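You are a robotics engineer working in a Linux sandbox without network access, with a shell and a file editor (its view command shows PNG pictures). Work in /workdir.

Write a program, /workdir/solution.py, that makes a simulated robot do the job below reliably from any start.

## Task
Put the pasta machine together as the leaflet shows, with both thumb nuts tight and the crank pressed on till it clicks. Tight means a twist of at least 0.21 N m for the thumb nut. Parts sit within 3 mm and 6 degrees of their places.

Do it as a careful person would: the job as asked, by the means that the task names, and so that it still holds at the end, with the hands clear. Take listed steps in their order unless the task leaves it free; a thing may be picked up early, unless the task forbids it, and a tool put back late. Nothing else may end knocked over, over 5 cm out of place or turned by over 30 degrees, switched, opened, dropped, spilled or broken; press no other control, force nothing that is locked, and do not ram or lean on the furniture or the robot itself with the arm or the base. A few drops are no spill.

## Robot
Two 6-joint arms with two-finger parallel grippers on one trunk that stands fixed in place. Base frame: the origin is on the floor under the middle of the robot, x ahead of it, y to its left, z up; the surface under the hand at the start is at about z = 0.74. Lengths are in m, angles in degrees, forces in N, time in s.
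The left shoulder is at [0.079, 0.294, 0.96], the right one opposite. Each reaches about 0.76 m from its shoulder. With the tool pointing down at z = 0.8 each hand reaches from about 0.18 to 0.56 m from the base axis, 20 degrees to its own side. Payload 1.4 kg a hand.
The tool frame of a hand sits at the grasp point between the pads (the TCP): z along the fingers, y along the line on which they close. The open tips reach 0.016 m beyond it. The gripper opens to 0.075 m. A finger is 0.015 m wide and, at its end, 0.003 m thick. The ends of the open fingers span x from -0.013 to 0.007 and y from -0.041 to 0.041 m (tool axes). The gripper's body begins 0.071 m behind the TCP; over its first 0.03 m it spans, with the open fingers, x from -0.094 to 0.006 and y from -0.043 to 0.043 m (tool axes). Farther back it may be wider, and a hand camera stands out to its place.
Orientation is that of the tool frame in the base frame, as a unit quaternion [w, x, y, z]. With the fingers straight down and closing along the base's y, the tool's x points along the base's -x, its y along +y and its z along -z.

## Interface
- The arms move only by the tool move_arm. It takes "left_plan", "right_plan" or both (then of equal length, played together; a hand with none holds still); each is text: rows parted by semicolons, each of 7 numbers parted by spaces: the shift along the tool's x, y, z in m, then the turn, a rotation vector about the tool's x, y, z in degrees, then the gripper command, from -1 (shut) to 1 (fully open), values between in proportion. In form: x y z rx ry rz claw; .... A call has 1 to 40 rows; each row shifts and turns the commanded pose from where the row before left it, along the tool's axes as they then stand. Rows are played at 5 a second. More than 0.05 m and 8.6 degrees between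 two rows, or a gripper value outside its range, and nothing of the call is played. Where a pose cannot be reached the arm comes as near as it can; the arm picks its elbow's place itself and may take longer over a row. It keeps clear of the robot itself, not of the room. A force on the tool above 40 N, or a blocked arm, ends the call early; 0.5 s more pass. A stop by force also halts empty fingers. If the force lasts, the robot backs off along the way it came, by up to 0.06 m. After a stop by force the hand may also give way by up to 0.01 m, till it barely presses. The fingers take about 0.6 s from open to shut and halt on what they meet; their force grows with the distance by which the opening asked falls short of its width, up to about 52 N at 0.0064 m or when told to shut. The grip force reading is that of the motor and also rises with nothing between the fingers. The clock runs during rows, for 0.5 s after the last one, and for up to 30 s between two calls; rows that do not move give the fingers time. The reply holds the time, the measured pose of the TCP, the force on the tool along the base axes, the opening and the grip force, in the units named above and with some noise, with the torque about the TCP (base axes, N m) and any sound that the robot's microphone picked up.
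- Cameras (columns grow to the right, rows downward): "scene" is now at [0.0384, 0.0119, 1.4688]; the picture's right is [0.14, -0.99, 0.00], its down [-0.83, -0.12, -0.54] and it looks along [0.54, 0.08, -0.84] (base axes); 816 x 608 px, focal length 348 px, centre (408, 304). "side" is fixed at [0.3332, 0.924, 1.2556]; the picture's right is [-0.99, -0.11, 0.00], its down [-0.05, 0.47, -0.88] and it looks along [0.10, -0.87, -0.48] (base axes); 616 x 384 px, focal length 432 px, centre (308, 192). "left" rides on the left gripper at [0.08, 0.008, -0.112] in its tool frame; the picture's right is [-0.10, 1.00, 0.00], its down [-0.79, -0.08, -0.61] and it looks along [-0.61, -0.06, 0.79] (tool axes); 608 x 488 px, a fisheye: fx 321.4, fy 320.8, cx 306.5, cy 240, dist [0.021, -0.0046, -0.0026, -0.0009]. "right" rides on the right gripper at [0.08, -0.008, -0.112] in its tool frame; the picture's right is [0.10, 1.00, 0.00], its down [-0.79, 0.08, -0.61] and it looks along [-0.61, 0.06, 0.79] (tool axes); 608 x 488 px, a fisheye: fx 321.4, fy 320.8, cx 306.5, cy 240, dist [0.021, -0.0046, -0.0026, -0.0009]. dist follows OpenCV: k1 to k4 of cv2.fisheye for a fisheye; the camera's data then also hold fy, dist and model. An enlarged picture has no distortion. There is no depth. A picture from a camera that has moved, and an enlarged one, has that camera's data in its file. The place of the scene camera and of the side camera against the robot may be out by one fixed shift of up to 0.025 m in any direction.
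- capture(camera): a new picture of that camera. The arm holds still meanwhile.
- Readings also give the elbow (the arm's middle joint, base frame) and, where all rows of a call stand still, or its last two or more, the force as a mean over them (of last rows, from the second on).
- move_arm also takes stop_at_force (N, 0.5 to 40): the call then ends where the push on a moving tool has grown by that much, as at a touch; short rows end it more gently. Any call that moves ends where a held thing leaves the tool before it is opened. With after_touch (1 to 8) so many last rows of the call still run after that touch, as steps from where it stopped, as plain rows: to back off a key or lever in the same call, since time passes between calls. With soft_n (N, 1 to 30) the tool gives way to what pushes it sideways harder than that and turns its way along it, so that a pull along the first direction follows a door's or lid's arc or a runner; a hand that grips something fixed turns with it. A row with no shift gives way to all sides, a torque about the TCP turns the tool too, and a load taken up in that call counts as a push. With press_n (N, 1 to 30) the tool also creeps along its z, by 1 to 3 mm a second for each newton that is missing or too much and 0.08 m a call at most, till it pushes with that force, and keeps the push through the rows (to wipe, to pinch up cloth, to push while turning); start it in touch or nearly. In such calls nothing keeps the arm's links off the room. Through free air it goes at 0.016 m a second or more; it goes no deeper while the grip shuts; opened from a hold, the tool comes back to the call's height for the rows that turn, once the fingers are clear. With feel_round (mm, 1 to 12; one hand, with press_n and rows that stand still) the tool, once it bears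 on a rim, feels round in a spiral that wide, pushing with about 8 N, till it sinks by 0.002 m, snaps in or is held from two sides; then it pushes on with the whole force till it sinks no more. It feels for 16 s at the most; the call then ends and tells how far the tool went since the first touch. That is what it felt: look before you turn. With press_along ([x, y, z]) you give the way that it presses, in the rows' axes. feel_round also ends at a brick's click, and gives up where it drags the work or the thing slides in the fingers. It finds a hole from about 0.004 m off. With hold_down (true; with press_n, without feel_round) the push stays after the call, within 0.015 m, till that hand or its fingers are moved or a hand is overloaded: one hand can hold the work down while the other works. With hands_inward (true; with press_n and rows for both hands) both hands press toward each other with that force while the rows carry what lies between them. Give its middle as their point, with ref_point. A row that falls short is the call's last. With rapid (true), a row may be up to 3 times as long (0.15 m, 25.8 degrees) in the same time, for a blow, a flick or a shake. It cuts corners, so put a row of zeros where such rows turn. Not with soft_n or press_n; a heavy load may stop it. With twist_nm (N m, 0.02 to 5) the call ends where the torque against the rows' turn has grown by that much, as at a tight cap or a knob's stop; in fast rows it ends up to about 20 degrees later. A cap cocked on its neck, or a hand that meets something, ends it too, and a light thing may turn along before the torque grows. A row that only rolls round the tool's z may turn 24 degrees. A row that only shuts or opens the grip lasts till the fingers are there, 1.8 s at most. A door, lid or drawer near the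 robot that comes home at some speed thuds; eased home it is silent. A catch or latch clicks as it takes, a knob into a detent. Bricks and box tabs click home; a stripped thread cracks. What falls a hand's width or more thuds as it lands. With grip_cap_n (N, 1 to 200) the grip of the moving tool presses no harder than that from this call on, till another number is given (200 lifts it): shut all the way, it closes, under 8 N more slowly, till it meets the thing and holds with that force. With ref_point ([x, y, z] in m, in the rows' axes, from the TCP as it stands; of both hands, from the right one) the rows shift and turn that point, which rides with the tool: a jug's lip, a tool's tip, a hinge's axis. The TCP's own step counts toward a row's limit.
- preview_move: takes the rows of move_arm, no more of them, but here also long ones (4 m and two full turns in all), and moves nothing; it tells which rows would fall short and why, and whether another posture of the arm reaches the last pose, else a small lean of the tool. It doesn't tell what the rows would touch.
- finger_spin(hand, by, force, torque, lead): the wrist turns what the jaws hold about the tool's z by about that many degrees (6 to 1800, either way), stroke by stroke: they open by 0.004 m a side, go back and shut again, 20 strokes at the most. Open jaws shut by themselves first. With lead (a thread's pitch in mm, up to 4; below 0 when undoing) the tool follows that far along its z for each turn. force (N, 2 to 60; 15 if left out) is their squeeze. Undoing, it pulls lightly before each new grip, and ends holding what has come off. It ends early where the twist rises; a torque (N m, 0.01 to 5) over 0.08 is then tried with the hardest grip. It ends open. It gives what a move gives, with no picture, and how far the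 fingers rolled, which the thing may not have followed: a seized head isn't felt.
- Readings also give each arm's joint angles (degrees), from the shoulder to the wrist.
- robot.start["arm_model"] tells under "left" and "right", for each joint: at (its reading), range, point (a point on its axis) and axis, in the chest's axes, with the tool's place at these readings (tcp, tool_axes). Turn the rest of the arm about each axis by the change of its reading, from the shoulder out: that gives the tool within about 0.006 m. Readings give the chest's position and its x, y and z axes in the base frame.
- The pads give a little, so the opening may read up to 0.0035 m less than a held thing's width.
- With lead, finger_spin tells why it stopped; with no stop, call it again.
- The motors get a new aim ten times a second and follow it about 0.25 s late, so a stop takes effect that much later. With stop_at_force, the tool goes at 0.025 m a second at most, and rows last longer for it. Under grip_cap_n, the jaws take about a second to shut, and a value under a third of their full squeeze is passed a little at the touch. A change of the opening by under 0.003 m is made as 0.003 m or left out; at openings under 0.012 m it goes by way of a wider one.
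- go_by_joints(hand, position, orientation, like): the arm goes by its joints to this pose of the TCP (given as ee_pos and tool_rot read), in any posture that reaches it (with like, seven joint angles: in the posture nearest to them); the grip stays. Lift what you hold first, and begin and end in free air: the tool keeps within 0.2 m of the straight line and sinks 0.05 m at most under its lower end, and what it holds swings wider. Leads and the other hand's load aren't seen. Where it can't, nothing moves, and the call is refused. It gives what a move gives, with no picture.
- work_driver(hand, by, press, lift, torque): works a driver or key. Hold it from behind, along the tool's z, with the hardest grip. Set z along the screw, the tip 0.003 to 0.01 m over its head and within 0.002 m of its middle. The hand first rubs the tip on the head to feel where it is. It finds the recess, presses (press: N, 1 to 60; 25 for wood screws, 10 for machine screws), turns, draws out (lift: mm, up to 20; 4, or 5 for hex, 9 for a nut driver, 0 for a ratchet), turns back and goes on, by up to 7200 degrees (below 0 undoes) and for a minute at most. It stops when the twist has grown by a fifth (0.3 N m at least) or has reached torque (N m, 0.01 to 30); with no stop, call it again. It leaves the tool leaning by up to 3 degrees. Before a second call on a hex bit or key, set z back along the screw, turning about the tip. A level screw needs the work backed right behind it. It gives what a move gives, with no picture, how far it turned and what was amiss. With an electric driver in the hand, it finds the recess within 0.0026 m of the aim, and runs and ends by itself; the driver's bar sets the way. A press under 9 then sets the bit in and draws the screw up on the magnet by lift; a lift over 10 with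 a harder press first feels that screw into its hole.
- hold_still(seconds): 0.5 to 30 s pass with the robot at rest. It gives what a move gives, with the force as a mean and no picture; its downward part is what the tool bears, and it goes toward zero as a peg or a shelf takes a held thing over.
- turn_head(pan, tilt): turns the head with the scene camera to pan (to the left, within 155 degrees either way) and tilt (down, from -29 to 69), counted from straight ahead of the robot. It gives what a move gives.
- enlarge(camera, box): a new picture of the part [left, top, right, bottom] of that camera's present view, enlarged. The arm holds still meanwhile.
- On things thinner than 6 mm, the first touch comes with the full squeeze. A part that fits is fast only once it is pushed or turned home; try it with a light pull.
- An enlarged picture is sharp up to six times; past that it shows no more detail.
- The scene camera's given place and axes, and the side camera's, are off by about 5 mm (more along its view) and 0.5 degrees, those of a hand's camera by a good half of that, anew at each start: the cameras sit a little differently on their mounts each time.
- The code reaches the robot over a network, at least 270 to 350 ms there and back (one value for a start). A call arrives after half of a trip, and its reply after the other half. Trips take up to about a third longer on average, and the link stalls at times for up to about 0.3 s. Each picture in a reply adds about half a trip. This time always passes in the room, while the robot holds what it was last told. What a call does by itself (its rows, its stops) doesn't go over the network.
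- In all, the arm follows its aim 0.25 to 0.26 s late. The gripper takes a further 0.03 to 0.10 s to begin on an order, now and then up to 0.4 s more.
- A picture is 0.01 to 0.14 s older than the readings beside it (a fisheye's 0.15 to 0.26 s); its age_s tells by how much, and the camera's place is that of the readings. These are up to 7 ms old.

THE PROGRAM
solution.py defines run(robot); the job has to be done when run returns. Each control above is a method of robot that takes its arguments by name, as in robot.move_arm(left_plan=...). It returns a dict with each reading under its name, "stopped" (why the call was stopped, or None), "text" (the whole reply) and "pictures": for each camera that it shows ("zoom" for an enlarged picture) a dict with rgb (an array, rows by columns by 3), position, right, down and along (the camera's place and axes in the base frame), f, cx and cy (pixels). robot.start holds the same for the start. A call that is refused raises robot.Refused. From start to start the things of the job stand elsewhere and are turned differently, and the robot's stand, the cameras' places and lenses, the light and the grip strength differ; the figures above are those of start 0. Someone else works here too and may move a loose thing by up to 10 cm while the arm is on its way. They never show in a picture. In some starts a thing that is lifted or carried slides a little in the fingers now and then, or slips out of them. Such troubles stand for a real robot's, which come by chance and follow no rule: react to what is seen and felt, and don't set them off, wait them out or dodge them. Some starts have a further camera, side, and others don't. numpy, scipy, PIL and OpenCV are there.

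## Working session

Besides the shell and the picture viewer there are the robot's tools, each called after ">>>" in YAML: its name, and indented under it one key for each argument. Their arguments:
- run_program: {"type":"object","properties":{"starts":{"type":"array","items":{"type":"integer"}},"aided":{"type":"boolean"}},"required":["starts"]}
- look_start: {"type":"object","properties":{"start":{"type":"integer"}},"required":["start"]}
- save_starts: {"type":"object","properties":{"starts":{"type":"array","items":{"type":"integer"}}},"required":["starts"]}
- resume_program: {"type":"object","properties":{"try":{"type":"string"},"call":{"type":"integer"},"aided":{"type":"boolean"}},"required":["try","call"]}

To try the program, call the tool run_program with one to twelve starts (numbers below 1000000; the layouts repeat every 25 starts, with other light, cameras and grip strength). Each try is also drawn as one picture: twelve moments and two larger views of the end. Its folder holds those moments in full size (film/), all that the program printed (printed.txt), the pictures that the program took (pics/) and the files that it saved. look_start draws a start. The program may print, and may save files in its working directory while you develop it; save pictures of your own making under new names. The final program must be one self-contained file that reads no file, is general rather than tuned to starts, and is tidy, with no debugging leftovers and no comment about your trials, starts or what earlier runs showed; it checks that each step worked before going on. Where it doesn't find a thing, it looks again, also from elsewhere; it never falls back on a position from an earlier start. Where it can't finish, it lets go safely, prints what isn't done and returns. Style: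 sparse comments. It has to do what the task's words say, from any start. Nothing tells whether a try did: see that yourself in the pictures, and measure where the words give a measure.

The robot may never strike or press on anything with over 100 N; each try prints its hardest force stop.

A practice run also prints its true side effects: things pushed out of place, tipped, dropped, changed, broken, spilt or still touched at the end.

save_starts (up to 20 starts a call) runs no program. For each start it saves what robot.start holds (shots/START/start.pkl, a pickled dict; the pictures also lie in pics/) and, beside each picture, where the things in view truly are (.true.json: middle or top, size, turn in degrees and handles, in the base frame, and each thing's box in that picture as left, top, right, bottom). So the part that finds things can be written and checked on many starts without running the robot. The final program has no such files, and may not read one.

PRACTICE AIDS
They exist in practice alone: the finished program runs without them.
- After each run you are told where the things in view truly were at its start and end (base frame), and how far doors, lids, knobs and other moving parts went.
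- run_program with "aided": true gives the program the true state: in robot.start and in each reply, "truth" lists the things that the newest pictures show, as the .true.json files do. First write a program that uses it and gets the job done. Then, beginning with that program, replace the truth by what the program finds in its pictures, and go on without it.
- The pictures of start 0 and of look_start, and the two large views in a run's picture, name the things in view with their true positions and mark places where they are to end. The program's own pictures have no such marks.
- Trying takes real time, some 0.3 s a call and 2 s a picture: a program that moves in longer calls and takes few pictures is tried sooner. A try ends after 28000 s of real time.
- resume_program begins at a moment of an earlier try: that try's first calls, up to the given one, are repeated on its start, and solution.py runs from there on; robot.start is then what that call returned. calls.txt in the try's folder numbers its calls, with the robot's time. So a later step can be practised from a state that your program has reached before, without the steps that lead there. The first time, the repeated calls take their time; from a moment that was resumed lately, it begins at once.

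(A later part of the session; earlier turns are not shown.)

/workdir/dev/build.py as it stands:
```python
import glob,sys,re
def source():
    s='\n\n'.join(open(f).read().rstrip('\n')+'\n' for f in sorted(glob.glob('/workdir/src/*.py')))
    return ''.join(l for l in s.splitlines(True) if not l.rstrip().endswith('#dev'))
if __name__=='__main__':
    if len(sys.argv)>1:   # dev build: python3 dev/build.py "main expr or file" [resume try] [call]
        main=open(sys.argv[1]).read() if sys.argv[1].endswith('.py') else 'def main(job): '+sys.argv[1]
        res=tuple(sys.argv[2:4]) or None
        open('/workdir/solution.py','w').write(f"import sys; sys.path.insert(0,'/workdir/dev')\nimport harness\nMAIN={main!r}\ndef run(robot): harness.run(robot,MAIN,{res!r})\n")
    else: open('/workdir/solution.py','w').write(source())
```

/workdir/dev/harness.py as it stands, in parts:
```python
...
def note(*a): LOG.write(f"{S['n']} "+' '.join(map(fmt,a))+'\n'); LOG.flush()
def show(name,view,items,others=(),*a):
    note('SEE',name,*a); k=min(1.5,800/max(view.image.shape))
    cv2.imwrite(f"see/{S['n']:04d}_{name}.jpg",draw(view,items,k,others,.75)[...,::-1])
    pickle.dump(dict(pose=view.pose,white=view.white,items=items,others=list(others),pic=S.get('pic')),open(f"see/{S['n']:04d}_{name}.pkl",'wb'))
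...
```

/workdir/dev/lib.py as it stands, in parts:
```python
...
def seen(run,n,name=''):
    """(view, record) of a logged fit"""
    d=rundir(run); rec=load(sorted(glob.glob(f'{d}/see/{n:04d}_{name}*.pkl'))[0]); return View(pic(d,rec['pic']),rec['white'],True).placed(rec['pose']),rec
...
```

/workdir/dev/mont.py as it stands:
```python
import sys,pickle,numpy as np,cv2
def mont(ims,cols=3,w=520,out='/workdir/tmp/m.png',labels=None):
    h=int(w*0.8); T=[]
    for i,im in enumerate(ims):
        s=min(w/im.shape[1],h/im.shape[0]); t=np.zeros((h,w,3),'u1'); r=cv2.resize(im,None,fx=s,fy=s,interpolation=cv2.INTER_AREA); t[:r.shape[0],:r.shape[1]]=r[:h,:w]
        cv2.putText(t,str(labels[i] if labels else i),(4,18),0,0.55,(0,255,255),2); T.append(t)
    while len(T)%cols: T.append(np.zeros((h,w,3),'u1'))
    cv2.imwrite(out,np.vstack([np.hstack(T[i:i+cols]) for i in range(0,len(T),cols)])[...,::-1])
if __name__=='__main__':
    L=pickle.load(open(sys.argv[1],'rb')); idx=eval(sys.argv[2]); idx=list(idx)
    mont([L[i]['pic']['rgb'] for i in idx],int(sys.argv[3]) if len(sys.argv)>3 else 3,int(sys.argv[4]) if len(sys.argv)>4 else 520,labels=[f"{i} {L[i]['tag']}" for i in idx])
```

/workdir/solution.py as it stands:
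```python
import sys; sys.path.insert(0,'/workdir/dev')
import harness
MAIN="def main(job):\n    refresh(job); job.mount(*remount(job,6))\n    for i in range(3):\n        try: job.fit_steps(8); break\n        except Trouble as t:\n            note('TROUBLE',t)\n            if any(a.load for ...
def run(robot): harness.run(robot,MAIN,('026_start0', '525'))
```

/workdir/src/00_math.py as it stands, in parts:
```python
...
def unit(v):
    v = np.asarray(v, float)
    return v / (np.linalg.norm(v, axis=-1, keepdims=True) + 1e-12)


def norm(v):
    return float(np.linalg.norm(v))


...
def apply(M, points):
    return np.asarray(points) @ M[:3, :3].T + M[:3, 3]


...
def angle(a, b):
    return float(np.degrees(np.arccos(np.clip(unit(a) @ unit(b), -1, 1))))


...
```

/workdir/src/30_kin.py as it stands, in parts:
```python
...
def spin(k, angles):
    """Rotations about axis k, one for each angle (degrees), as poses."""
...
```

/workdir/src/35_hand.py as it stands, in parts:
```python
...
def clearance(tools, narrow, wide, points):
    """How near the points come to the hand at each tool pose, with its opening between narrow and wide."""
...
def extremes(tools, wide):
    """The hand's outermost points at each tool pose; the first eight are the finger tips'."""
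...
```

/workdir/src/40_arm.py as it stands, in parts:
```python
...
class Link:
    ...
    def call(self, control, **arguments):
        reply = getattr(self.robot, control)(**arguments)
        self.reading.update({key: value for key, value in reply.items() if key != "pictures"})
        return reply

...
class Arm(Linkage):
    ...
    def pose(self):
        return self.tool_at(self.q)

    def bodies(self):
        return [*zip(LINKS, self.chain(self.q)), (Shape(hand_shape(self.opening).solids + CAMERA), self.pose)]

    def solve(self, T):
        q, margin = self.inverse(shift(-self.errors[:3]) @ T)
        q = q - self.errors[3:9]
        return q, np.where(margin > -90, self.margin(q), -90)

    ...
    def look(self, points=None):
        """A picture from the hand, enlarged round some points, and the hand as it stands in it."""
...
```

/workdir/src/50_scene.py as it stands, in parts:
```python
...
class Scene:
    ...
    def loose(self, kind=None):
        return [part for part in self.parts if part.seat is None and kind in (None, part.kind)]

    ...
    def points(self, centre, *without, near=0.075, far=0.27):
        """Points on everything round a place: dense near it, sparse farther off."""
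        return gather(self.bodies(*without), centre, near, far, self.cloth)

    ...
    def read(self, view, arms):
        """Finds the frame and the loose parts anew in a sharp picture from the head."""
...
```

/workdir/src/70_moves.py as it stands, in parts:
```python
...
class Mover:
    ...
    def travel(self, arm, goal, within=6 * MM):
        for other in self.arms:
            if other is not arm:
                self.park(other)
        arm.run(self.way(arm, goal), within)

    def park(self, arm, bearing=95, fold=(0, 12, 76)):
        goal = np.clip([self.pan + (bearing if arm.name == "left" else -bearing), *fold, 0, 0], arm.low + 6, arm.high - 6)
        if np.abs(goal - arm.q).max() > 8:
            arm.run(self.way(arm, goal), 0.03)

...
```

```bash
cd /workdir; cat src/20_vision.py src/25_search.py
```

```text
# ---------------------------------------------------------------- pictures

COLOURED, SHINY = (RED, BRASS, BLACK, STEEL), (BLACK, STEEL)


def likeness(colours, material):
    """How well colours, taken relative to that of the mats, suit a material."""
    red, green, blue = np.moveaxis(np.log(colours + 0.05), -1, 0)
    pink, warm = red + blue - 2 * green, red - blue
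    if material == RED:
        return ramp(pink, 0.3, 0.6) * ramp(warm, 0.1, 0.4)
    if material == BRASS:
        return ramp(-pink, 0.05, 0.3) * ramp(warm, 0.15, 0.4)
    if material == BLACK:
        return ramp(-green, 0.4, 0.9) * ramp(-warm, -0.6, -0.3)
    if material == WOOD:
        return ramp(green, 0.15, 0.45) * ramp(warm, 0.15, 0.35) * ramp(-np.abs(pink + 0.08), -0.3, -0.15)
    if material == CREAM:
        return ramp(-np.abs(warm - 0.22), -0.24, -0.14) * ramp(-np.abs(pink - 0.01), -0.18, -0.1) * ramp(green, -0.5, 0.7)
    if material == MAT:
        return ramp(green - red, -0.16, -0.06) * ramp(-np.abs(blue - green), -0.25, -0.12) * ramp(-np.abs(green), -0.8, -0.4)
    if material == WHITE:
        return ramp(green, 0.15, 0.45) * ramp(-np.abs(warm - 0.1), -0.45, -0.25)
    return ramp(-np.abs(pink - 0.22), -0.2, -0.12) * ramp(-np.abs(warm - 0.03), -0.35, -0.2)


class View:
    """One picture with its lens; pose has the columns right, down, along and position."""

    def __init__(self, picture, white=np.ones(3), glare=False):
        self.image = cv2.GaussianBlur(picture["rgb"].astype(np.float32), (0, 0), 0.7)
        self.focal = np.array([picture["f"], picture.get("fy", picture["f"])])
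        self.centre = np.array([picture["cx"], picture["cy"]]) - 0.5
        self.dist = picture["dist"] if picture.get("model") == "fisheye" else None
        u, _, vt = np.linalg.svd(np.c_[picture["right"], picture["down"], picture["along"]])
        self.pose = pose(u @ vt, picture["position"])
        self.white, self.glare = np.float32(white), glare
        self.noise = 1.5 + 1.5 * float(np.median(np.abs(np.diff(self.image[::4], axis=1)).sum(2)))
        self.cache = {}

    def placed(self, M):
        view = copy.copy(self)
        view.pose = M
        return view

    def halved(self, times):
        if times <= 0:
            return self
        if "half" not in self.cache:
            view = self.cache["half"] = copy.copy(self)
            view.image, view.focal, view.centre = cv2.pyrDown(self.image), self.focal / 2, self.centre / 2
            view.cache = {}
        return self.cache["half"].placed(self.pose).halved(times - 1)

    def cropped(self, pixel, half):
        view = copy.copy(self)
        left, top = np.clip(pixel - half, 0, np.array(self.image.shape[1::-1]) - 32).astype(int)
        right, bottom = np.maximum(pixel + half, 32).astype(int)
        view.image = self.image[top:bottom, left:right].copy()
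        view.centre, view.cache = self.centre - (left, top), {}
        return view

    def scale(self, point):
        return self.focal[0] / max(norm(point - self.pose[:3, 3]), 0.08)

    def bend(self, t):
        return t * np.polyval([*self.dist[::-1], 1], t * t)

    def project(self, points):
        if self.dist is None:
            return points[:, :2] / np.maximum(points[:, 2:], 1e-4) * self.focal + self.centre
        r = np.hypot(points[:, 0], points[:, 1]) + 1e-12
        t = np.minimum(np.arctan2(r, points[:, 2]), 1.4)
        return points[:, :2] * (self.bend(t) / r)[:, None] * self.focal + self.centre

    def pixels(self, points):
        return self.project((np.atleast_2d(points) - self.pose[:3, 3]) @ self.pose[:3, :3])

    def rays(self, pixels):
        p = (np.atleast_2d(pixels) - self.centre) / self.focal
        if self.dist is None:
            return unit(np.c_[p, np.ones(len(p))]) @ self.pose[:3, :3].T
        grid = np.linspace(0, 1.4, 400)
        t = np.interp(np.hypot(p[:, 0], p[:, 1]), self.bend(grid), grid)
        return np.c_[unit(p) * np.sin(t)[:, None], np.cos(t)] @ self.pose[:3, :3].T

    def on_plane(self, pixels, z):
        rays = self.rays(pixels)
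        return self.pose[:3, 3] + rays * ((z - self.pose[2, 3]) / np.minimum(rays[:, 2:], -0.01))

    def shows(self, pixels, margin=3):
        ok = np.all((pixels > margin) & (pixels < np.array(self.image.shape[1::-1]) - 1 - margin), axis=-1)
        return ok & (np.linalg.norm((pixels - self.centre) / self.focal, axis=-1) < (9 if self.dist is None else 1.03))

    def colours(self, pixels):
        maps = pixels.reshape(len(pixels), -1, 2).astype(np.float32)
        found = cv2.remap(self.image, maps, None, cv2.INTER_LINEAR, borderMode=cv2.BORDER_REPLICATE)
        return found.reshape(*pixels.shape[:-1], 3)

    def like(self, material):
        if material not in self.cache:
            self.cache[material] = likeness(self.image / self.white, material)
        return self.cache[material]

    def ridges(self):
        """How much of an edge there is near each pixel, for eight directions of its normal."""
        if "ridges" not in self.cache:
            gx, gy = (cv2.Sobel(self.image, cv2.CV_32F, a, 1 - a, scale=0.25) for a in (1, 0))
            xx, yy, xy = ((a * b).sum(2) for a, b in ((gx, gx), (gy, gy), (gx, gy)))
            layers = []
            for phi in np.arange(8) * np.pi / 4:
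                lead = np.maximum((xx - yy) * np.float32(np.cos(phi)) + xy * np.float32(2 * np.sin(phi)), 0)
                layer = (lead / (xx + yy + 1e-3)) ** 2 * lead / (lead + np.float32((4 * self.noise) ** 2))
                layers.append((layer + cv2.dilate(layer, np.ones((3, 3), np.uint8))) / 2)
            self.cache["ridges"] = np.array(layers)
        return self.cache["ridges"]


def trace(bodies, eye, rays):
    """What rays meet first among bodies, each given as (shape, pose)."""
    depth, normal = np.full(len(rays), np.inf), np.zeros_like(rays)
    material, owner = np.full(len(rays), OTHER), np.full(len(rays), -1)
    for index, (shape, M) in enumerate(bodies):
        t, n, m = shape.cast(apply(inv(M), eye), rays @ M[:3, :3])
        nearer = t < depth
        depth[nearer], normal[nearer], material[nearer], owner[nearer] = t[nearer], n[nearer], m[nearer], index
    return depth, normal, material, owner


Outline = namedtuple("Outline", "points pixels normals materials weights")


def outline(view, shape, M, others=(), step=5):
    """The visible edges of a shape at pose M, with the material on either side of each."""
    eye, scale = view.pose[:3, 3], view.scale(apply(M, shape.middle))
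    points, tangents = shape.edges(apply(inv(M), eye), np.clip(step / scale, shape.size / 70, shape.size / 12))
    seen = apply(M, points)
    pixels = view.pixels(seen)
    along = view.pixels(apply(M, points + 1e-4 * tangents)) - pixels
    length = np.linalg.norm(along, axis=1) / (1e-4 * scale)
    keep = view.shows(pixels) & (length > 0.2)
    points, pixels, distance = points[keep], pixels[keep], np.linalg.norm(seen[keep] - eye, axis=1)
    normals = unit(along[keep] @ [[0, 1], [-1, 0]])
    reach = normals * ((0.6 * MM + shape.size / 300) * view.focal[0] / distance)[:, None]
    found = trace([(shape, M), *others], eye, view.rays(np.vstack([pixels - reach, pixels + reach])))
    depth, normal, material, owner = (a.reshape(2, len(points), *a.shape[1:]) for a in found)
    behind = np.minimum(depth - distance, 1)
    own = (owner == 0) & (np.abs(behind) < 7 * MM)
    contrast = material[0] != material[1]
    crease = (np.abs((normal[0] * normal[1]).sum(1)) < 0.8) | (np.abs(behind[0] - behind[1]) > 7 * MM)
    weights = np.minimum(length[keep], 1) * np.where(contrast, 1, np.where(material[0] == BLACK, 0.15 + 0.25 * view.glare, 0.5))
    keep = own.any(0) & (own | (behind > -2 * MM)).all(0) & (contrast | crease)
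    return Outline(points[keep], pixels[keep], normals[keep], material.T[keep], weights[keep])


# ---------------------------------------------------------------- fitting shapes to pictures

def peaks(profiles):
    a, b, c = profiles[:, :-2], profiles[:, 1:-1], profiles[:, 2:]
    peak = (b > a) & (b >= c)
    return peak, np.where(peak, 0.5 * (a - c) / np.minimum(a - 2 * b + c, -1e-6), 0)


def sides(line):
    """For each telling material, the outline points that border it, and on which side it lies."""
    for material in COLOURED:
        sign = np.diff((line.materials == material).astype(int), axis=1)[:, 0]
        rows = np.flatnonzero(sign * (line.materials.min(1) == material))
        if len(rows):
            yield material, rows, sign[rows]


def edge_candidates(view, line, reach):
    """Offsets along each outline point's normal at which an edge lies, and how well each suits."""
    steps = np.arange(-reach - 3, reach + 4)
    pixels = line.pixels[:, None] + steps[None, :, None] * line.normals[:, None]
    aside = 1.5 * (line.normals @ [[0, -1], [1, 0]])[:, None]
    left, middle, right = (view.colours(pixels + k * aside) for k in (-1, 0, 1))
    colours = (left + middle + right) / 3
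    slope = np.linalg.norm(colours[:, 3:-1] - colours[:, 1:-3], axis=2)
    across = np.linalg.norm(right - left, axis=2)[:, 3:-3] / 1.5
    peak, offsets = peaks(slope)
    power = slope[:, 1:-1] ** 2
    suits = peak * power / (power + (3 * view.noise) ** 2) * (power / (power + across ** 2 + 1e-6)) ** 2
    for material, rows, sign in sides(line):
        like = likeness(colours[rows] / view.white, material)
        rise = sign[:, None] * (like[:, 4:] + like[:, 3:-1] - like[:, 1:-3] - like[:, :-4]) / 2
        peak, finer = peaks(rise)
        rise = rise[:, 1:-1]
        untinted = 0.7 if view.glare and material in SHINY else 0.35
        plain, tinted = suits[rows] * np.clip(untinted + 0.9 * rise, 0.1, 1), 0.7 * peak * np.maximum(rise, 0) ** 2
        tinted *= cv2.dilate(plain, np.ones((1, 5), np.uint8)) < 0.6
        suits[rows], offsets[rows] = np.maximum(plain, tinted), np.where(tinted > plain, finer, offsets[rows])
    return steps[3:-3] + offsets, suits


def nudged(M, middle, step):
    centre, R = apply(M, middle), expm(step[3:])
    return pose(R, centre + step[:3] - R @ centre) @ M


Fit = namedtuple("Fit", "pose support evidence information")


def fit(view, shape, M, spread, others=(), blur=2 * MM, finest=0.2 * MM, anchor=None):
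    """Draws a shape onto the picture's edges; spread (3 x mm, 3 x degrees) says how far it may lie from anchor."""
    anchor = M if anchor is None else anchor
    prior = np.diag((np.array(spread) * ([MM] * 3 + [np.pi / 180] * 3)) ** -2.0)
    scale = view.scale(apply(M, shape.middle))
    finest = max(finest, shape.roughness, 0.9 / scale)
    stages = np.geomspace(max(blur, finest), finest, 2 + int(1.5 * np.log2(max(blur / finest, 1))))
    for width in stages:
        level = max(0, int(np.log2(width * scale / 1.2)))
        small, sigma = view.halved(level), width * scale / 2 ** level
        line = outline(small, shape, M, others)
        if len(line.points) < 8:
            return Fit(M, 0.0, 0.0, prior * 0)
        offsets, suits = edge_candidates(small, line, int(3 * sigma) + 2)
        J = np.stack([((small.pixels(apply(nudged(M, shape.middle, 1e-5 * e), line.points)) - line.pixels)
                       * line.normals).sum(1) / 1e-5 for e in np.eye(6)], 1)
        away = np.r_[apply(M, shape.middle) - apply(anchor, shape.middle), logm(M @ inv(anchor))]
        step = np.zeros(6)
        for _ in range(6):
            shares = suits * np.exp(-0.5 * ((offsets - (J @ step)[:, None]) / sigma) ** 2)
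            total = shares.sum(1)
            weights = 0.3 * line.weights * total / (total + 0.15) / sigma ** 2
            information = J.T @ (J * weights[:, None])
            aims = (shares * offsets).sum(1) / (total + 1e-9)
            step = np.linalg.solve(information + prior, J.T @ (weights * aims) - prior @ away)
        M = nudged(M, shape.middle, step)
    support = float(np.average(shares.max(1), weights=line.weights))
    return Fit(M, support, (support - 0.25) * np.sqrt(line.weights.sum()), information)


def slide(view, shape, M, reach, others=(), grain=None):
    """The best place for a shape within reach of M, by shifts in the picture alone, and its score."""
    centre = apply(M, shape.middle)
    small = view.halved(int(round(np.log2((grain or min(shape.size / 45, shape.girth / 12)) * view.scale(centre)))))
    line = outline(small, shape, M, others, step=2.5)
    if len(line.points) < 8:
        return M, 0.0
    n = int(reach * small.scale(centre)) + 1
    moves = np.mgrid[-n:n + 1, -n:n + 1].reshape(2, -1).T
    moves = moves[np.hypot(*moves.T) <= n]
    height, width = small.image.shape[:2]

    def under(layer, pixels, first=0):
        x, y = np.round(pixels).astype(np.int32).T
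        index = (first * height + y) * width + x
        return layer.take(index[None] + (moves[:, 1] * width + moves[:, 0])[:, None], mode="clip")

    bins = np.round(np.arctan2(line.normals[:, 1], line.normals[:, 0]) * 8 / np.pi).astype(np.int32) % 8
    suits = under(small.ridges(), line.pixels, bins)
    for material, rows, sign in sides(line):
        inward = 1.4 * sign[:, None] * line.normals[rows]
        rise = np.subtract(*(under(small.like(material), line.pixels[rows] + k * inward) for k in (1, -1)))
        suits[:, rows] = np.maximum(suits[:, rows] * np.clip(0.35 + 0.9 * rise, 0.1, 1), 0.8 * rise)
    scores = suits @ line.weights / line.weights.sum()
    ray = small.rays(small.pixels(centre) + moves[scores.argmax()])[0]
    eye = view.pose[:3, 3]
    return shift(eye + ray * norm(centre - eye) - centre) @ M, float(scores.max())


def refine(view, shape, M, spread, others=(), reach=8 * MM, blur=1.5 * MM, enough=0.0):
    """Fits a shape from where it is expected and from nearby; until the support is enough, from more starts."""
    random, scale = np.random.default_rng(1), np.array(spread) * ([MM] * 3 + [np.pi / 180] * 3)

    def worth(found):
        away = np.r_[apply(found.pose, shape.middle) - apply(M, shape.middle), logm(found.pose @ inv(M))]
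        return found.evidence - 0.03 * min(norm(away / scale), 7) ** 2

    starts = (M, slide(view, shape, M, reach, others)[0])
    best = max((fit(view, shape, start, spread, others, blur, anchor=M) for start in starts), key=worth)
    for i in range(36):
        if best.support >= enough:
            break
        start = nudged((M, best.pose)[i % 2], shape.middle, scale * random.normal(size=6))
        start = slide(view, shape, start, reach, others)[0]
        best = max(best, fit(view, shape, start, spread, others, 2 * blur, anchor=M), key=worth)
    return best
# ---------------------------------------------------------------- searching a picture

def covered(view, bodies, margin=0):
    mask = np.zeros(view.image.shape[:2], np.uint8)
    for shape, M in bodies:
        for solid in shape.solids:
            corners = view.pixels(apply(M, list(itertools.product(*zip(solid.lo - margin, solid.hi + margin)))))
            if np.abs(corners).max() < 2e4:
                cv2.fillConvexPoly(mask, cv2.convexHull(np.round(corners).astype(np.int32)), 1)
    return mask


def seeds(view, kind, region, known, count):
    """The pixels within a region of the table that look most like a part of this kind."""
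    size = kind.shape.size
    ring = view.pixels(np.c_[region, np.full(len(region), MAT_Z)])
    scale = view.scale(view.on_plane(np.array(view.image.shape[1::-1]) / 2, MAT_Z)[0])
    level = max(0, int(round(np.log2(size * scale / 45))))
    small, width = view.halved(level), size * scale / 2 ** level
    free = cv2.fillPoly(np.zeros(small.image.shape[:2], np.uint8), [np.int32(ring.clip(-2e4, 2e4) / 2 ** level)], 1)
    free = np.float32(free > covered(small, known, MM))
    like, girth = small.like(kind.colour), kind.girth * width / size
    field = (cv2.GaussianBlur(like * free, (0, 0), girth / 3) - 0.8 * cv2.GaussianBlur(like, (0, 0), girth)) * free
    for _ in range(count):
        _, value, _, peak = cv2.minMaxLoc(field)
        if value < 0.03:
            return
        cv2.circle(field, peak, int(girth) + 1, 0, -1)
        yield np.array(peak) * 2.0 ** level


def lying(kind, R, xy, floor):
    """The pose of a part that lies turned by R with its middle over xy."""
    skin = apply(R, kind.shape.skin() - kind.shape.middle)
    return shift(*xy, floor + kind.lift - skin[:, 2].min()) @ R @ shift(-kind.shape.middle)


def lying_at(view, kind, R, pixel, floor):
    height = apply(lying(kind, R, (0, 0), 0), kind.shape.middle)[2]
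    xy = view.on_plane(pixel, MAT_Z + height)[0, :2]
    return lying(kind, R, view.on_plane(pixel, floor(xy) + height)[0, :2], floor(xy))


def agreement(view, shape, M, others):
    """How well the colours inside a shape's outline suit its materials."""
    points = apply(M, shape.skin(shape.size / 16))
    pixels = view.pixels(points + 0.1 * (apply(M, shape.middle) - points))
    pixels = pixels[view.shows(pixels)]
    _, _, material, owner = trace([(shape, M), *others], view.pose[:3, 3], view.rays(pixels))
    mine = (owner == 0) & (material != HOLE)
    if mine.sum() < 0.35 * len(points):
        return 0.0
    colours, material = view.colours(pixels[mine]) / view.white, material[mine]
    return float(np.mean([max(likeness(colours[material == m], m).mean(), 0.7 * (view.glare and m in SHINY))
                          for m in set(material)]))


def overlaps(shape, M, bodies):
    skin = apply(M, shape.skin())
    return any(np.mean(other.distance(apply(inv(N), skin)) < 0.5 * MM) > 0.15 for other, N in bodies)


def identify(view, kind, pixel, floor, others, tilt=8):
    """The pose that best explains the picture round a pixel, with its merit."""
    shape, trials = kind.shape, []
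    view, ray = view.cropped(pixel, 1.1 * shape.size * view.scale(view.on_plane(pixel, MAT_Z)[0]) + 20), view.rays(pixel)
    pixel = view.pixels(view.pose[:3, 3] + ray)[0]
    near = [(s, M) for s, M in others if norm(view.pixels(apply(M, s.middle))[0] - pixel)
            < 0.6 * (s.size + shape.size) * view.scale(apply(M, s.middle))]
    for R in kind.attitudes(6 if shape.size > 4 * kind.girth else 12):
        M, score = slide(view, shape, lying_at(view, kind, R, pixel, floor), 0.35 * shape.size, near)
        trials.append((score, R, M))
    trials.sort(key=lambda trial: -trial[0])
    trials = trials[:3] + [next(t for t in trials if angle(t[1][2, :3], rest[2, :3]) < 1) for rest in kind.rests]
    best = (0.0, None)
    for _, R, M in {trial[0]: trial for trial in trials}.values():
        M = lying_at(view, kind, R, view.pixels(apply(M, shape.middle))[0], floor)
        found = fit(view, shape, M, (30, 30, 3, tilt, tilt, 15), near, blur=shape.size / 35, finest=shape.size / 300)
        merit = found.support * (0.2 + 0.8 * agreement(view, shape, found.pose, near))
        if merit > best[0] and not overlaps(shape, found.pose, near):
            best = (merit, found.pose)
    return best


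def search(view, kind, count, region, floor, known, tilt=8):
    """Poses for parts of a kind, the best first, each with its merit."""
    found, kept = [], []
    for pixel in seeds(view, kind, region, known, 3 * count + 7):
        sure = [(kind.shape, M) for merit, M in kept if merit > 0.45]
        if len(sure) >= count:
            break
        if trace(sure, view.pose[:3, 3], view.rays(pixel))[3][0] >= 0:
            continue
        found.append(identify(view, kind, pixel, floor, known, tilt))
        kept = []
        for merit, M in sorted((f for f in found if f[0] > 0), key=lambda f: -f[0]):
            if not overlaps(kind.shape, M, [(kind.shape, other) for _, other in kept]):
                kept.append((merit, M))
    return kept


def plan_view(view, centre, half, grain, hidden):
    """Points of a grid on the mats' level, the colour at each, and whether it can be seen."""
    axis = np.arange(-half, half, grain)
    points = np.stack(np.meshgrid(centre[0] + axis, centre[1] + axis, [MAT_Z]), -1)[:, :, 0]
    pixels = view.pixels(points.reshape(-1, 3)).reshape(*points.shape[:2], 2)
    blocked = cv2.remap(covered(view, hidden), pixels.astype(np.float32), None, cv2.INTER_NEAREST)
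    return points, view.colours(pixels), view.shows(pixels) & (blocked == 0)


def mat_colour(view, centre, hidden):
    """The mats are the least red stretch of the table."""
    _, colours, seen = plan_view(view, centre, 0.5, 0.01, hidden)
    colours = colours[seen] + 3
    colours = colours[np.abs(np.log(colours[:, 1] / np.median(colours[:, 1])) - 0.1) < 0.5]
    order = np.argsort(colours[:, 0] * np.maximum(1, colours[:, 2] / colours[:, 1]) ** 3 / colours[:, 1])
    return np.float32(np.median(colours[order[:len(order) // 12]], 0) - 3)


def find_mats(view, centre, hidden):
    grain, shape = 4 * MM, SHAPES["mat"]
    points, colours, seen = plan_view(view, centre, 0.75, grain, hidden)
    like = np.float32(np.where(seen, likeness(colours / view.white, MAT), 0.4))
    offsets = np.stack(np.meshgrid(*[np.arange(-62, 63) * grain] * 2), -1)
    scores = []
    for yaw in range(0, 180, 3):
        out = (np.abs(offsets @ turn(Z, yaw)[:2, :2]) - shape.hi[:2]).max(-1)
        inside, rim, band = out < 0, (out < 0) & (out > -0.016), (out > 0) & (out < 0.016)
        scores.append(cv2.filter2D(like, -1, np.float32(inside / inside.sum() + rim / rim.sum() - 2 * band / band.sum())))
    best, mats = np.max(scores, 0) * (np.linalg.norm(points[..., :2] - centre, axis=-1) < 0.55), []
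    for _ in range(2):
        peak = np.unravel_index(best.argmax(), best.shape)
        M = pose(turn(Z, 3 * np.argmax([s[peak] for s in scores])), (*points[peak][:2], TABLE_Z))
        mats.append((float(best[peak]), fit(view, shape, M, (4, 4, 2, 0.5, 0.5, 2), hidden, blur=4 * MM).pose))
        best[np.linalg.norm(points - points[peak], axis=-1) < 0.3] = 0
    return mats
```

```bash
cd /workdir; rm -f tmp/m.png; python3 dev/see.py 031 0856_aim,0861_aim,0865 3 640; ls runs/031_start0 runs/031_start0/film | head -40; cat dev/see.py
```

```text
runs/031_start0:
calls.txt
ck
film
film.png
log.txt
pics
printed.txt
raw
raw.txt
see
solution.py
track.pkl

runs/031_start0/film:
00_920s.png
01_969s.png
02_1021s.png
03_1075s.png
04_1133s.png
05_1193s.png
06_1257s.png
07_1323s.png
08_1393s.png
09_1466s.png
10_1544s.png
11_1601s.png
import sys,glob,cv2
from mont import mont
# see.py run pattern[,pattern] cols w
fs=[]
for run in sys.argv[1].split(','):
    d=sorted(glob.glob(f'/workdir/runs/{run}*'))[0]
    for p in sys.argv[2].split(','): fs+=sorted(glob.glob(f'{d}/see/{int(p):04d}_*.jpg' if p.isdigit() else f'{d}/see/*{p}*.jpg'))
fs=fs[:int(sys.argv[5])] if len(sys.argv)>5 else fs[:24]
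mont([cv2.imread(f)[...,::-1] for f in fs],int(sys.argv[3]) if len(sys.argv)>3 else 4,int(sys.argv[4]) if len(sys.argv)>4 else 400,labels=[f.split('start')[-1].replace('/see/',':')[:-4] for f in fs])
```

View /workdir/tmp/m.png

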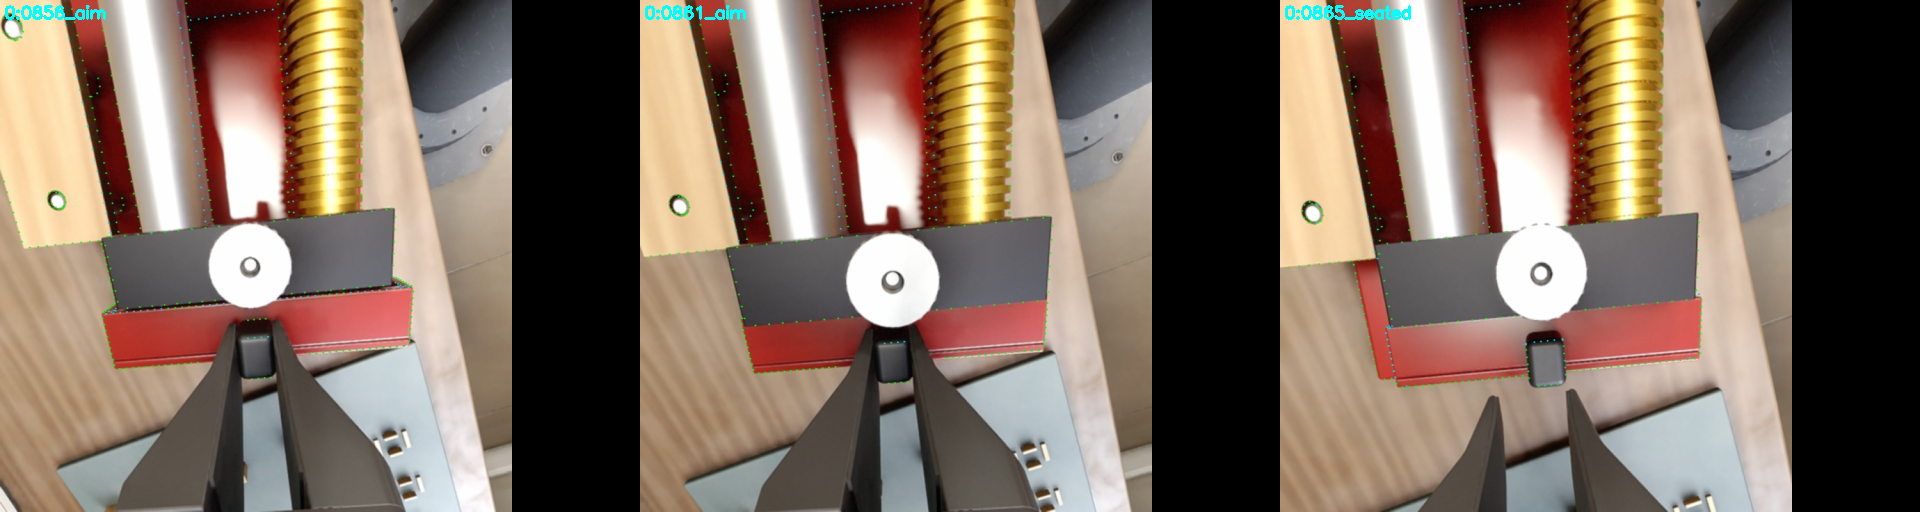

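View /workdir/runs/031_start0/film/11_1601s.png

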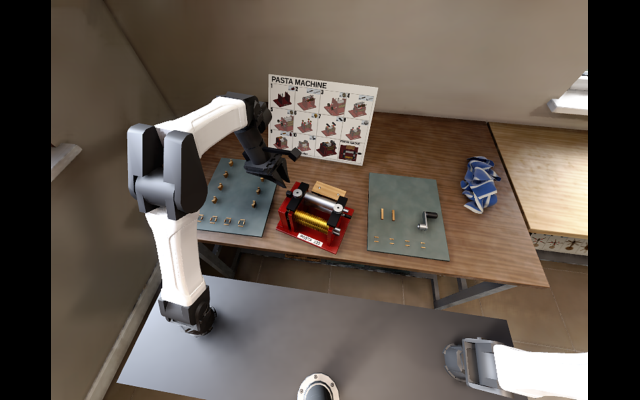

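```bash
cd /workdir; cat > dev/peek.py <<'EOF'
def peek(job,arm,target,toward,dist=0.17,half=0.04,name='peek',low=0.03):
    random=np.random.default_rng(0); n=20000
    tw=unit(unit(toward)+0.22*random.normal(size=(n,3))); d=random.uniform(dist,dist+0.12,n)
    right=unit(np.cross(random.normal(size=(n,3)),tw)); C=np.tile(np.eye(4),(n,1,1))
    C[:,:3]=np.stack([right,np.cross(tw,right),tw,target-tw*d[:,None]],-1)
    T=C@spin(0,random.uniform(-30,-8,n))@spin(1,random.uniform(-25,25,n))@inv(arm.mount)
    q,m=arm.solve(T); ok=(m>6)&(extremes(T,FULL_GAP)[...,2].min(1)>MAT_Z+low)
    T,q,tw,d=T[ok],q[ok],tw[ok],d[ok]
    cost=np.degrees(np.arccos(np.clip(tw@unit(toward),-1,1)))/10+d*15
    o=np.argsort(cost)[:300]; room=clearance(T[o],FULL_GAP,FULL_GAP,job.scene.points(target,near=0.1,far=0.4))
    o=o[room>0.018]
    if not len(o): note('no view',name); return
    i=o[0]; note('view',name,angle(tw[i],toward),d[i])
    job.travel(arm,q[i],0.01); job.link.call('hold_still',seconds=0.5)
    view,hand=arm.look(target+half*CUBE); sc=job.scene
    items=[b for b in sc.bodies() if b is not STAND and norm(apply(b[1],b[0].middle)-target)<0.2]
    show(name,view,items,[hand]); return view
EOF
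cat > dev/m3.py <<'EOF'
exec(open('/workdir/dev/peek.py').read(),globals())
def main(job):
    sc=job.scene; L,R=job.arms; F=sc.frame; L.claw=R.claw=1.0
    for d in((1,0,-.6),(.6,.8,-.5),(.6,-.8,-.5)):
        peek(job,L,apply(F,[-0.1,-0.0185,0.015]),F[:3,:3]@d,half=0.06,name='foot')
    c=sc.loose()[0]; note(c.pose)
    for d in((1,0,0),(-1,0,0),(0,0,0),(0,0,1)):
        peek(job,R,apply(c.pose,[0.02,0,-0.02]),c.pose[:3,:3]@d-0.6*Z,half=0.04,name='crank')
    for d in((-1,0,-.2),(-.5,.8,-.5),(0,0,-1)):
        peek(job,R,apply(F,[0.11,0.0175,0.08]),F[:3,:3]@d,half=0.03,name='tip')
    job.park(R)
EOF
python3 dev/build.py dev/m3.py 031_start0 865
```

```text
(no output)
```

>>> resume_program:
  try: "031_start0"
  call: 865

```text
start 0: the program ran to its end; ended at 1681 s after 33 calls; force stops 0; side effects: none; picture: runs/032_start0/film.png
truly, at the start (base frame, m): pasta machine frame middle [0.523, 0.063, 0.823], turned -84.0 degrees; drive roller middle [0.452, 0.382, 0.769], turned 1.0 degrees; smooth roller middle [0.514, 0.39, 0.769], turned 1.0 degrees; grooved roller middle [0.576, 0.391, 0.769], turned 1.0 degrees; grooved roller middle [0.638, 0.392, 0.769], turned 1.0 degrees; gear middle [0.372, 0.493, 0.764], turned 1.0 degrees; gear middle [0.373, 0.441, 0.764], turned 1.0 degrees; gear middle [0.374, 0.389, 0.764], turned 1.0 degrees; gear middle [0.375, 0.337, 0.764], turned 1.0 degrees; bearing block middle [0.562, -0.267, 0.763], turned -104.0 degrees; bearing block middle [0.412, -0.158, 0.763], turned 140.0 degrees; bearing block middle [0.34, -0.199, 0.763], turned 123.0 degrees; bearing block middle [0.35, -0.097, 0.754], turned 16.0 degrees; keeper bar middle [0.611, -0.121, 0.756], turned -117.0 degrees;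 keeper bar middle [0.674, -0.321, 0.756], turned 156.0 degrees; feed table middle [0.482, -0.18, 0.763], turned -90.0 degrees
truly, at the end (base frame, m): pasta machine frame middle [0.429, 0.077, 0.823], turned -106.0 degrees; drive roller middle [0.44, 0.051, 0.82], turned -16.0 degrees; smooth roller middle [0.441, 0.057, 0.851], turned 164.0 degrees; grooved roller middle [0.373, 0.076, 0.82], turned -16.0 degrees; grooved roller middle [0.372, 0.077, 0.851], turned -16.0 degrees; gear middle [0.463, 0.135, 0.85], turned -16.0 degrees; gear middle [0.394, 0.154, 0.85], turned -16.0 degrees; gear middle [0.464, 0.134, 0.82], turned -16.0 degrees; gear middle [0.395, 0.153, 0.82], turned -16.0 degrees; bearing block middle [0.46, 0.122, 0.872], turned -106.0 degrees; bearing block middle [0.355, 0.014, 0.872], turned 74.0 degrees; bearing block middle [0.424, -0.005, 0.872], turned 74.0 degrees; bearing block middle [0.391, 0.141, 0.872], turned -106.0 degrees; keeper bar middle [0.39, 0.005, 0.889], turned -106.0 degrees; keeper bar middle [0.426, 0.131, 0.889], turned 74.0 degrees; feed table middle [0.499, 0.041, 0.829], turned -106.0 degrees
```

```bash
cd /workdir; cat runs/032*/log.txt | cut -c1-200; rm -f tmp/m.png; python3 dev/see.py 032 foot,crank,tip 4 480
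```

```text
865 view foot 1.92 0.21
868 SEE foot
868 view foot 1.26 0.19
871 SEE foot
871 view foot 28.61 0.21
874 SEE foot
874 [-0.01 0.01 -1.00 0.44 -1.00 0.03 0.01 -0.28 0.03 1.00 0.01 0.76 0.00 0.00 0.00 1.00]
874 view crank 3.64 0.17
879 SEE crank
879 view crank 1.43 0.17
882 SEE crank
882 view crank 0.87 0.18
885 SEE crank
885 view crank 23.15 0.20
888 SEE crank
888 view tip 0.19 0.17
891 SEE tip
891 view tip 0.60 0.17
894 SEE tip
894 view tip 0.68 0.18
897 SEE tip
898 MARK end t=1681 real=1243 cpu=5
898 mem 188
```

View /workdir/tmp/m.png

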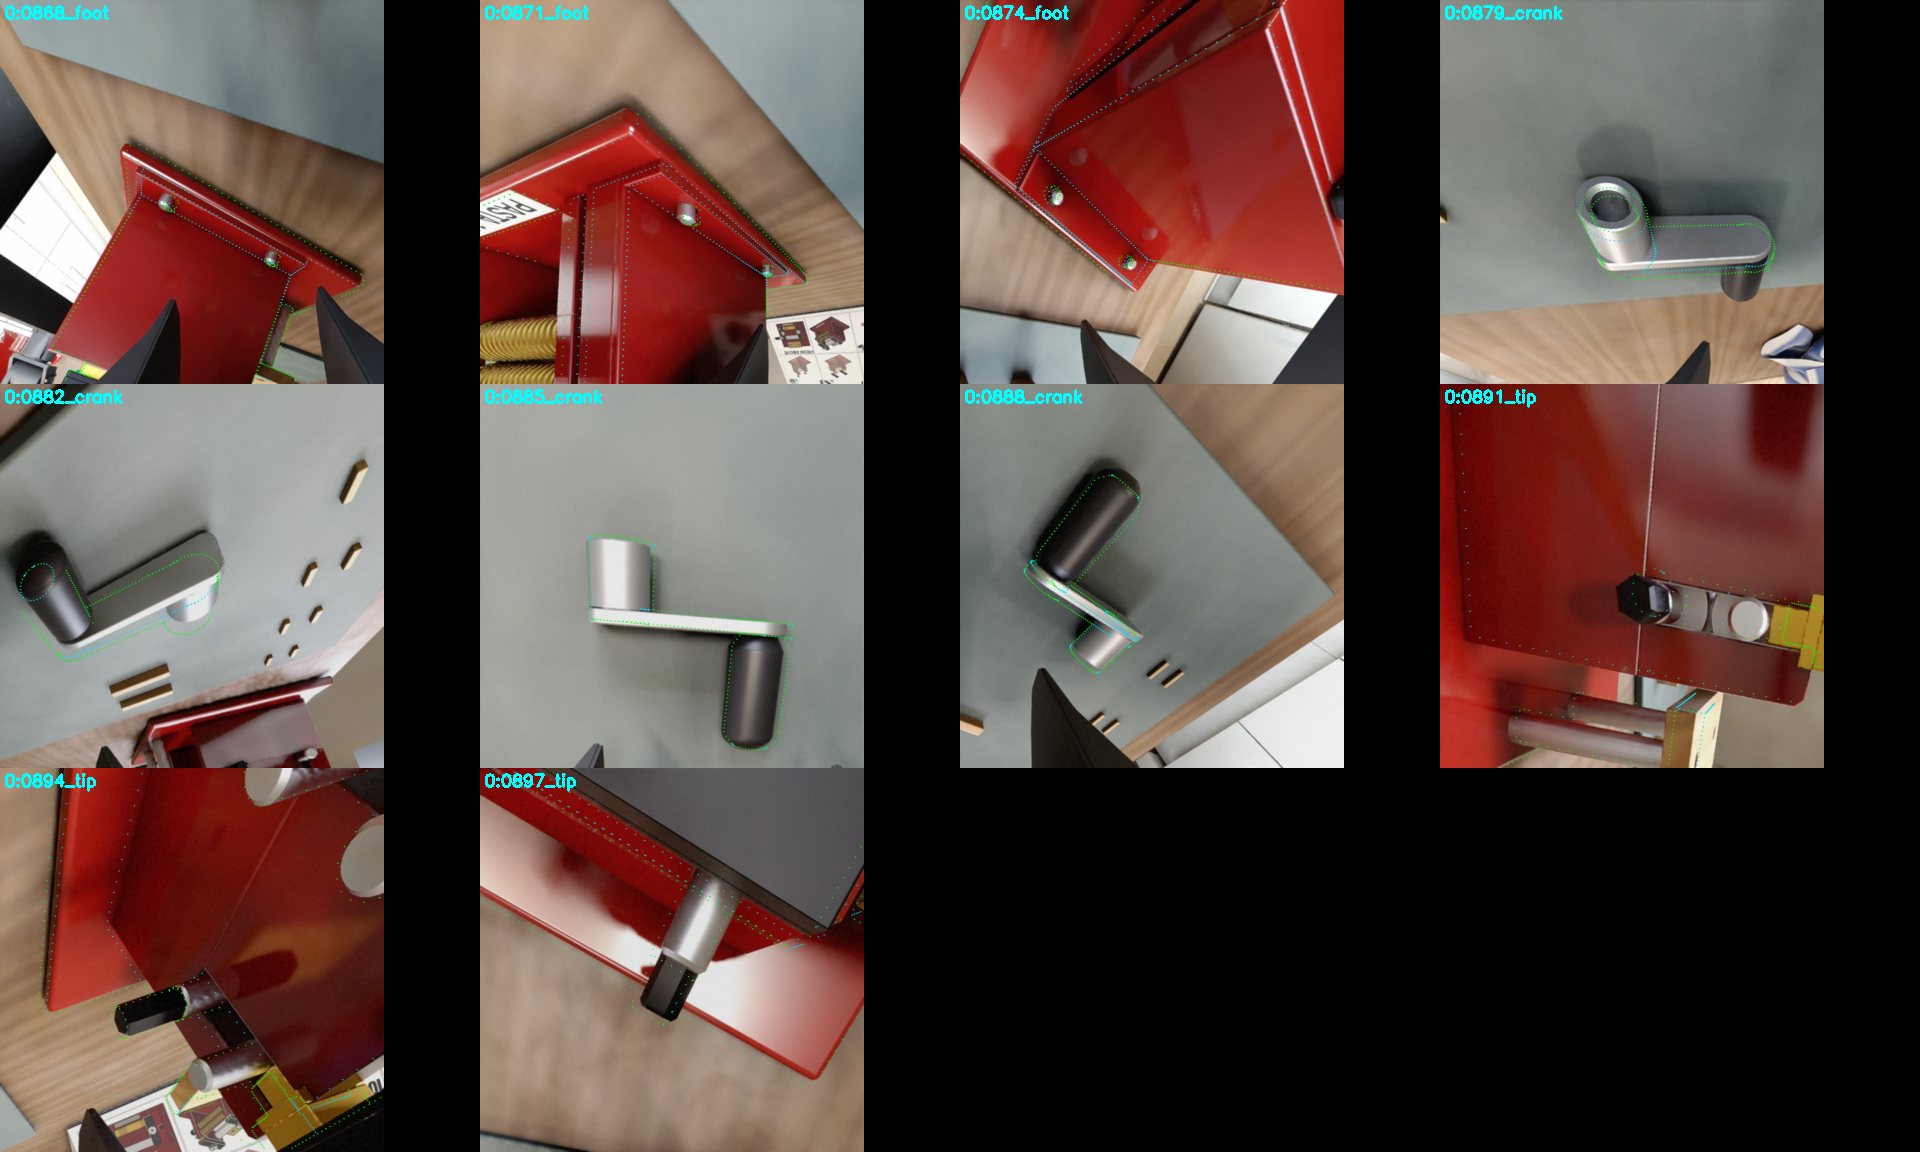

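```bash
cd /workdir/dev; cat > /tmp/a.py <<'EOF'
from lib import *
ims=[]
for n,name,pt,h in((871,'foot',None,0),(868,'foot',None,0),(879,'crank',None,0),(897,'tip',None,0)):
    v,rec=seen('032',n,name); im=v.image; print(im.shape)
    ims.append((255*(im/255).clip(0,1)**.7).astype('u1'))
H=ims[0].shape[0]
def crop(im,cx,cy,r): 
    H,W=im.shape[:2]; return cv2.resize(im[int((cy-r)*H):int((cy+r)*H),int((cx-r)*W):int((cx+r)*W)],(700,700),interpolation=cv2.INTER_CUBIC)
cv2.imwrite('/workdir/tmp/m.png',np.hstack([crop(ims[0],.5,.5,.22),crop(ims[1],.42,.5,.17),crop(ims[2],.46,.58,.15)])[...,::-1])
EOF
rm -f ../tmp/m.png; PYTHONPATH=$PYTHONPATH:. python3 /tmp/a.py
```

```text
(608, 608, 3)
(608, 608, 3)
(608, 608, 3)
(608, 608, 3)
```

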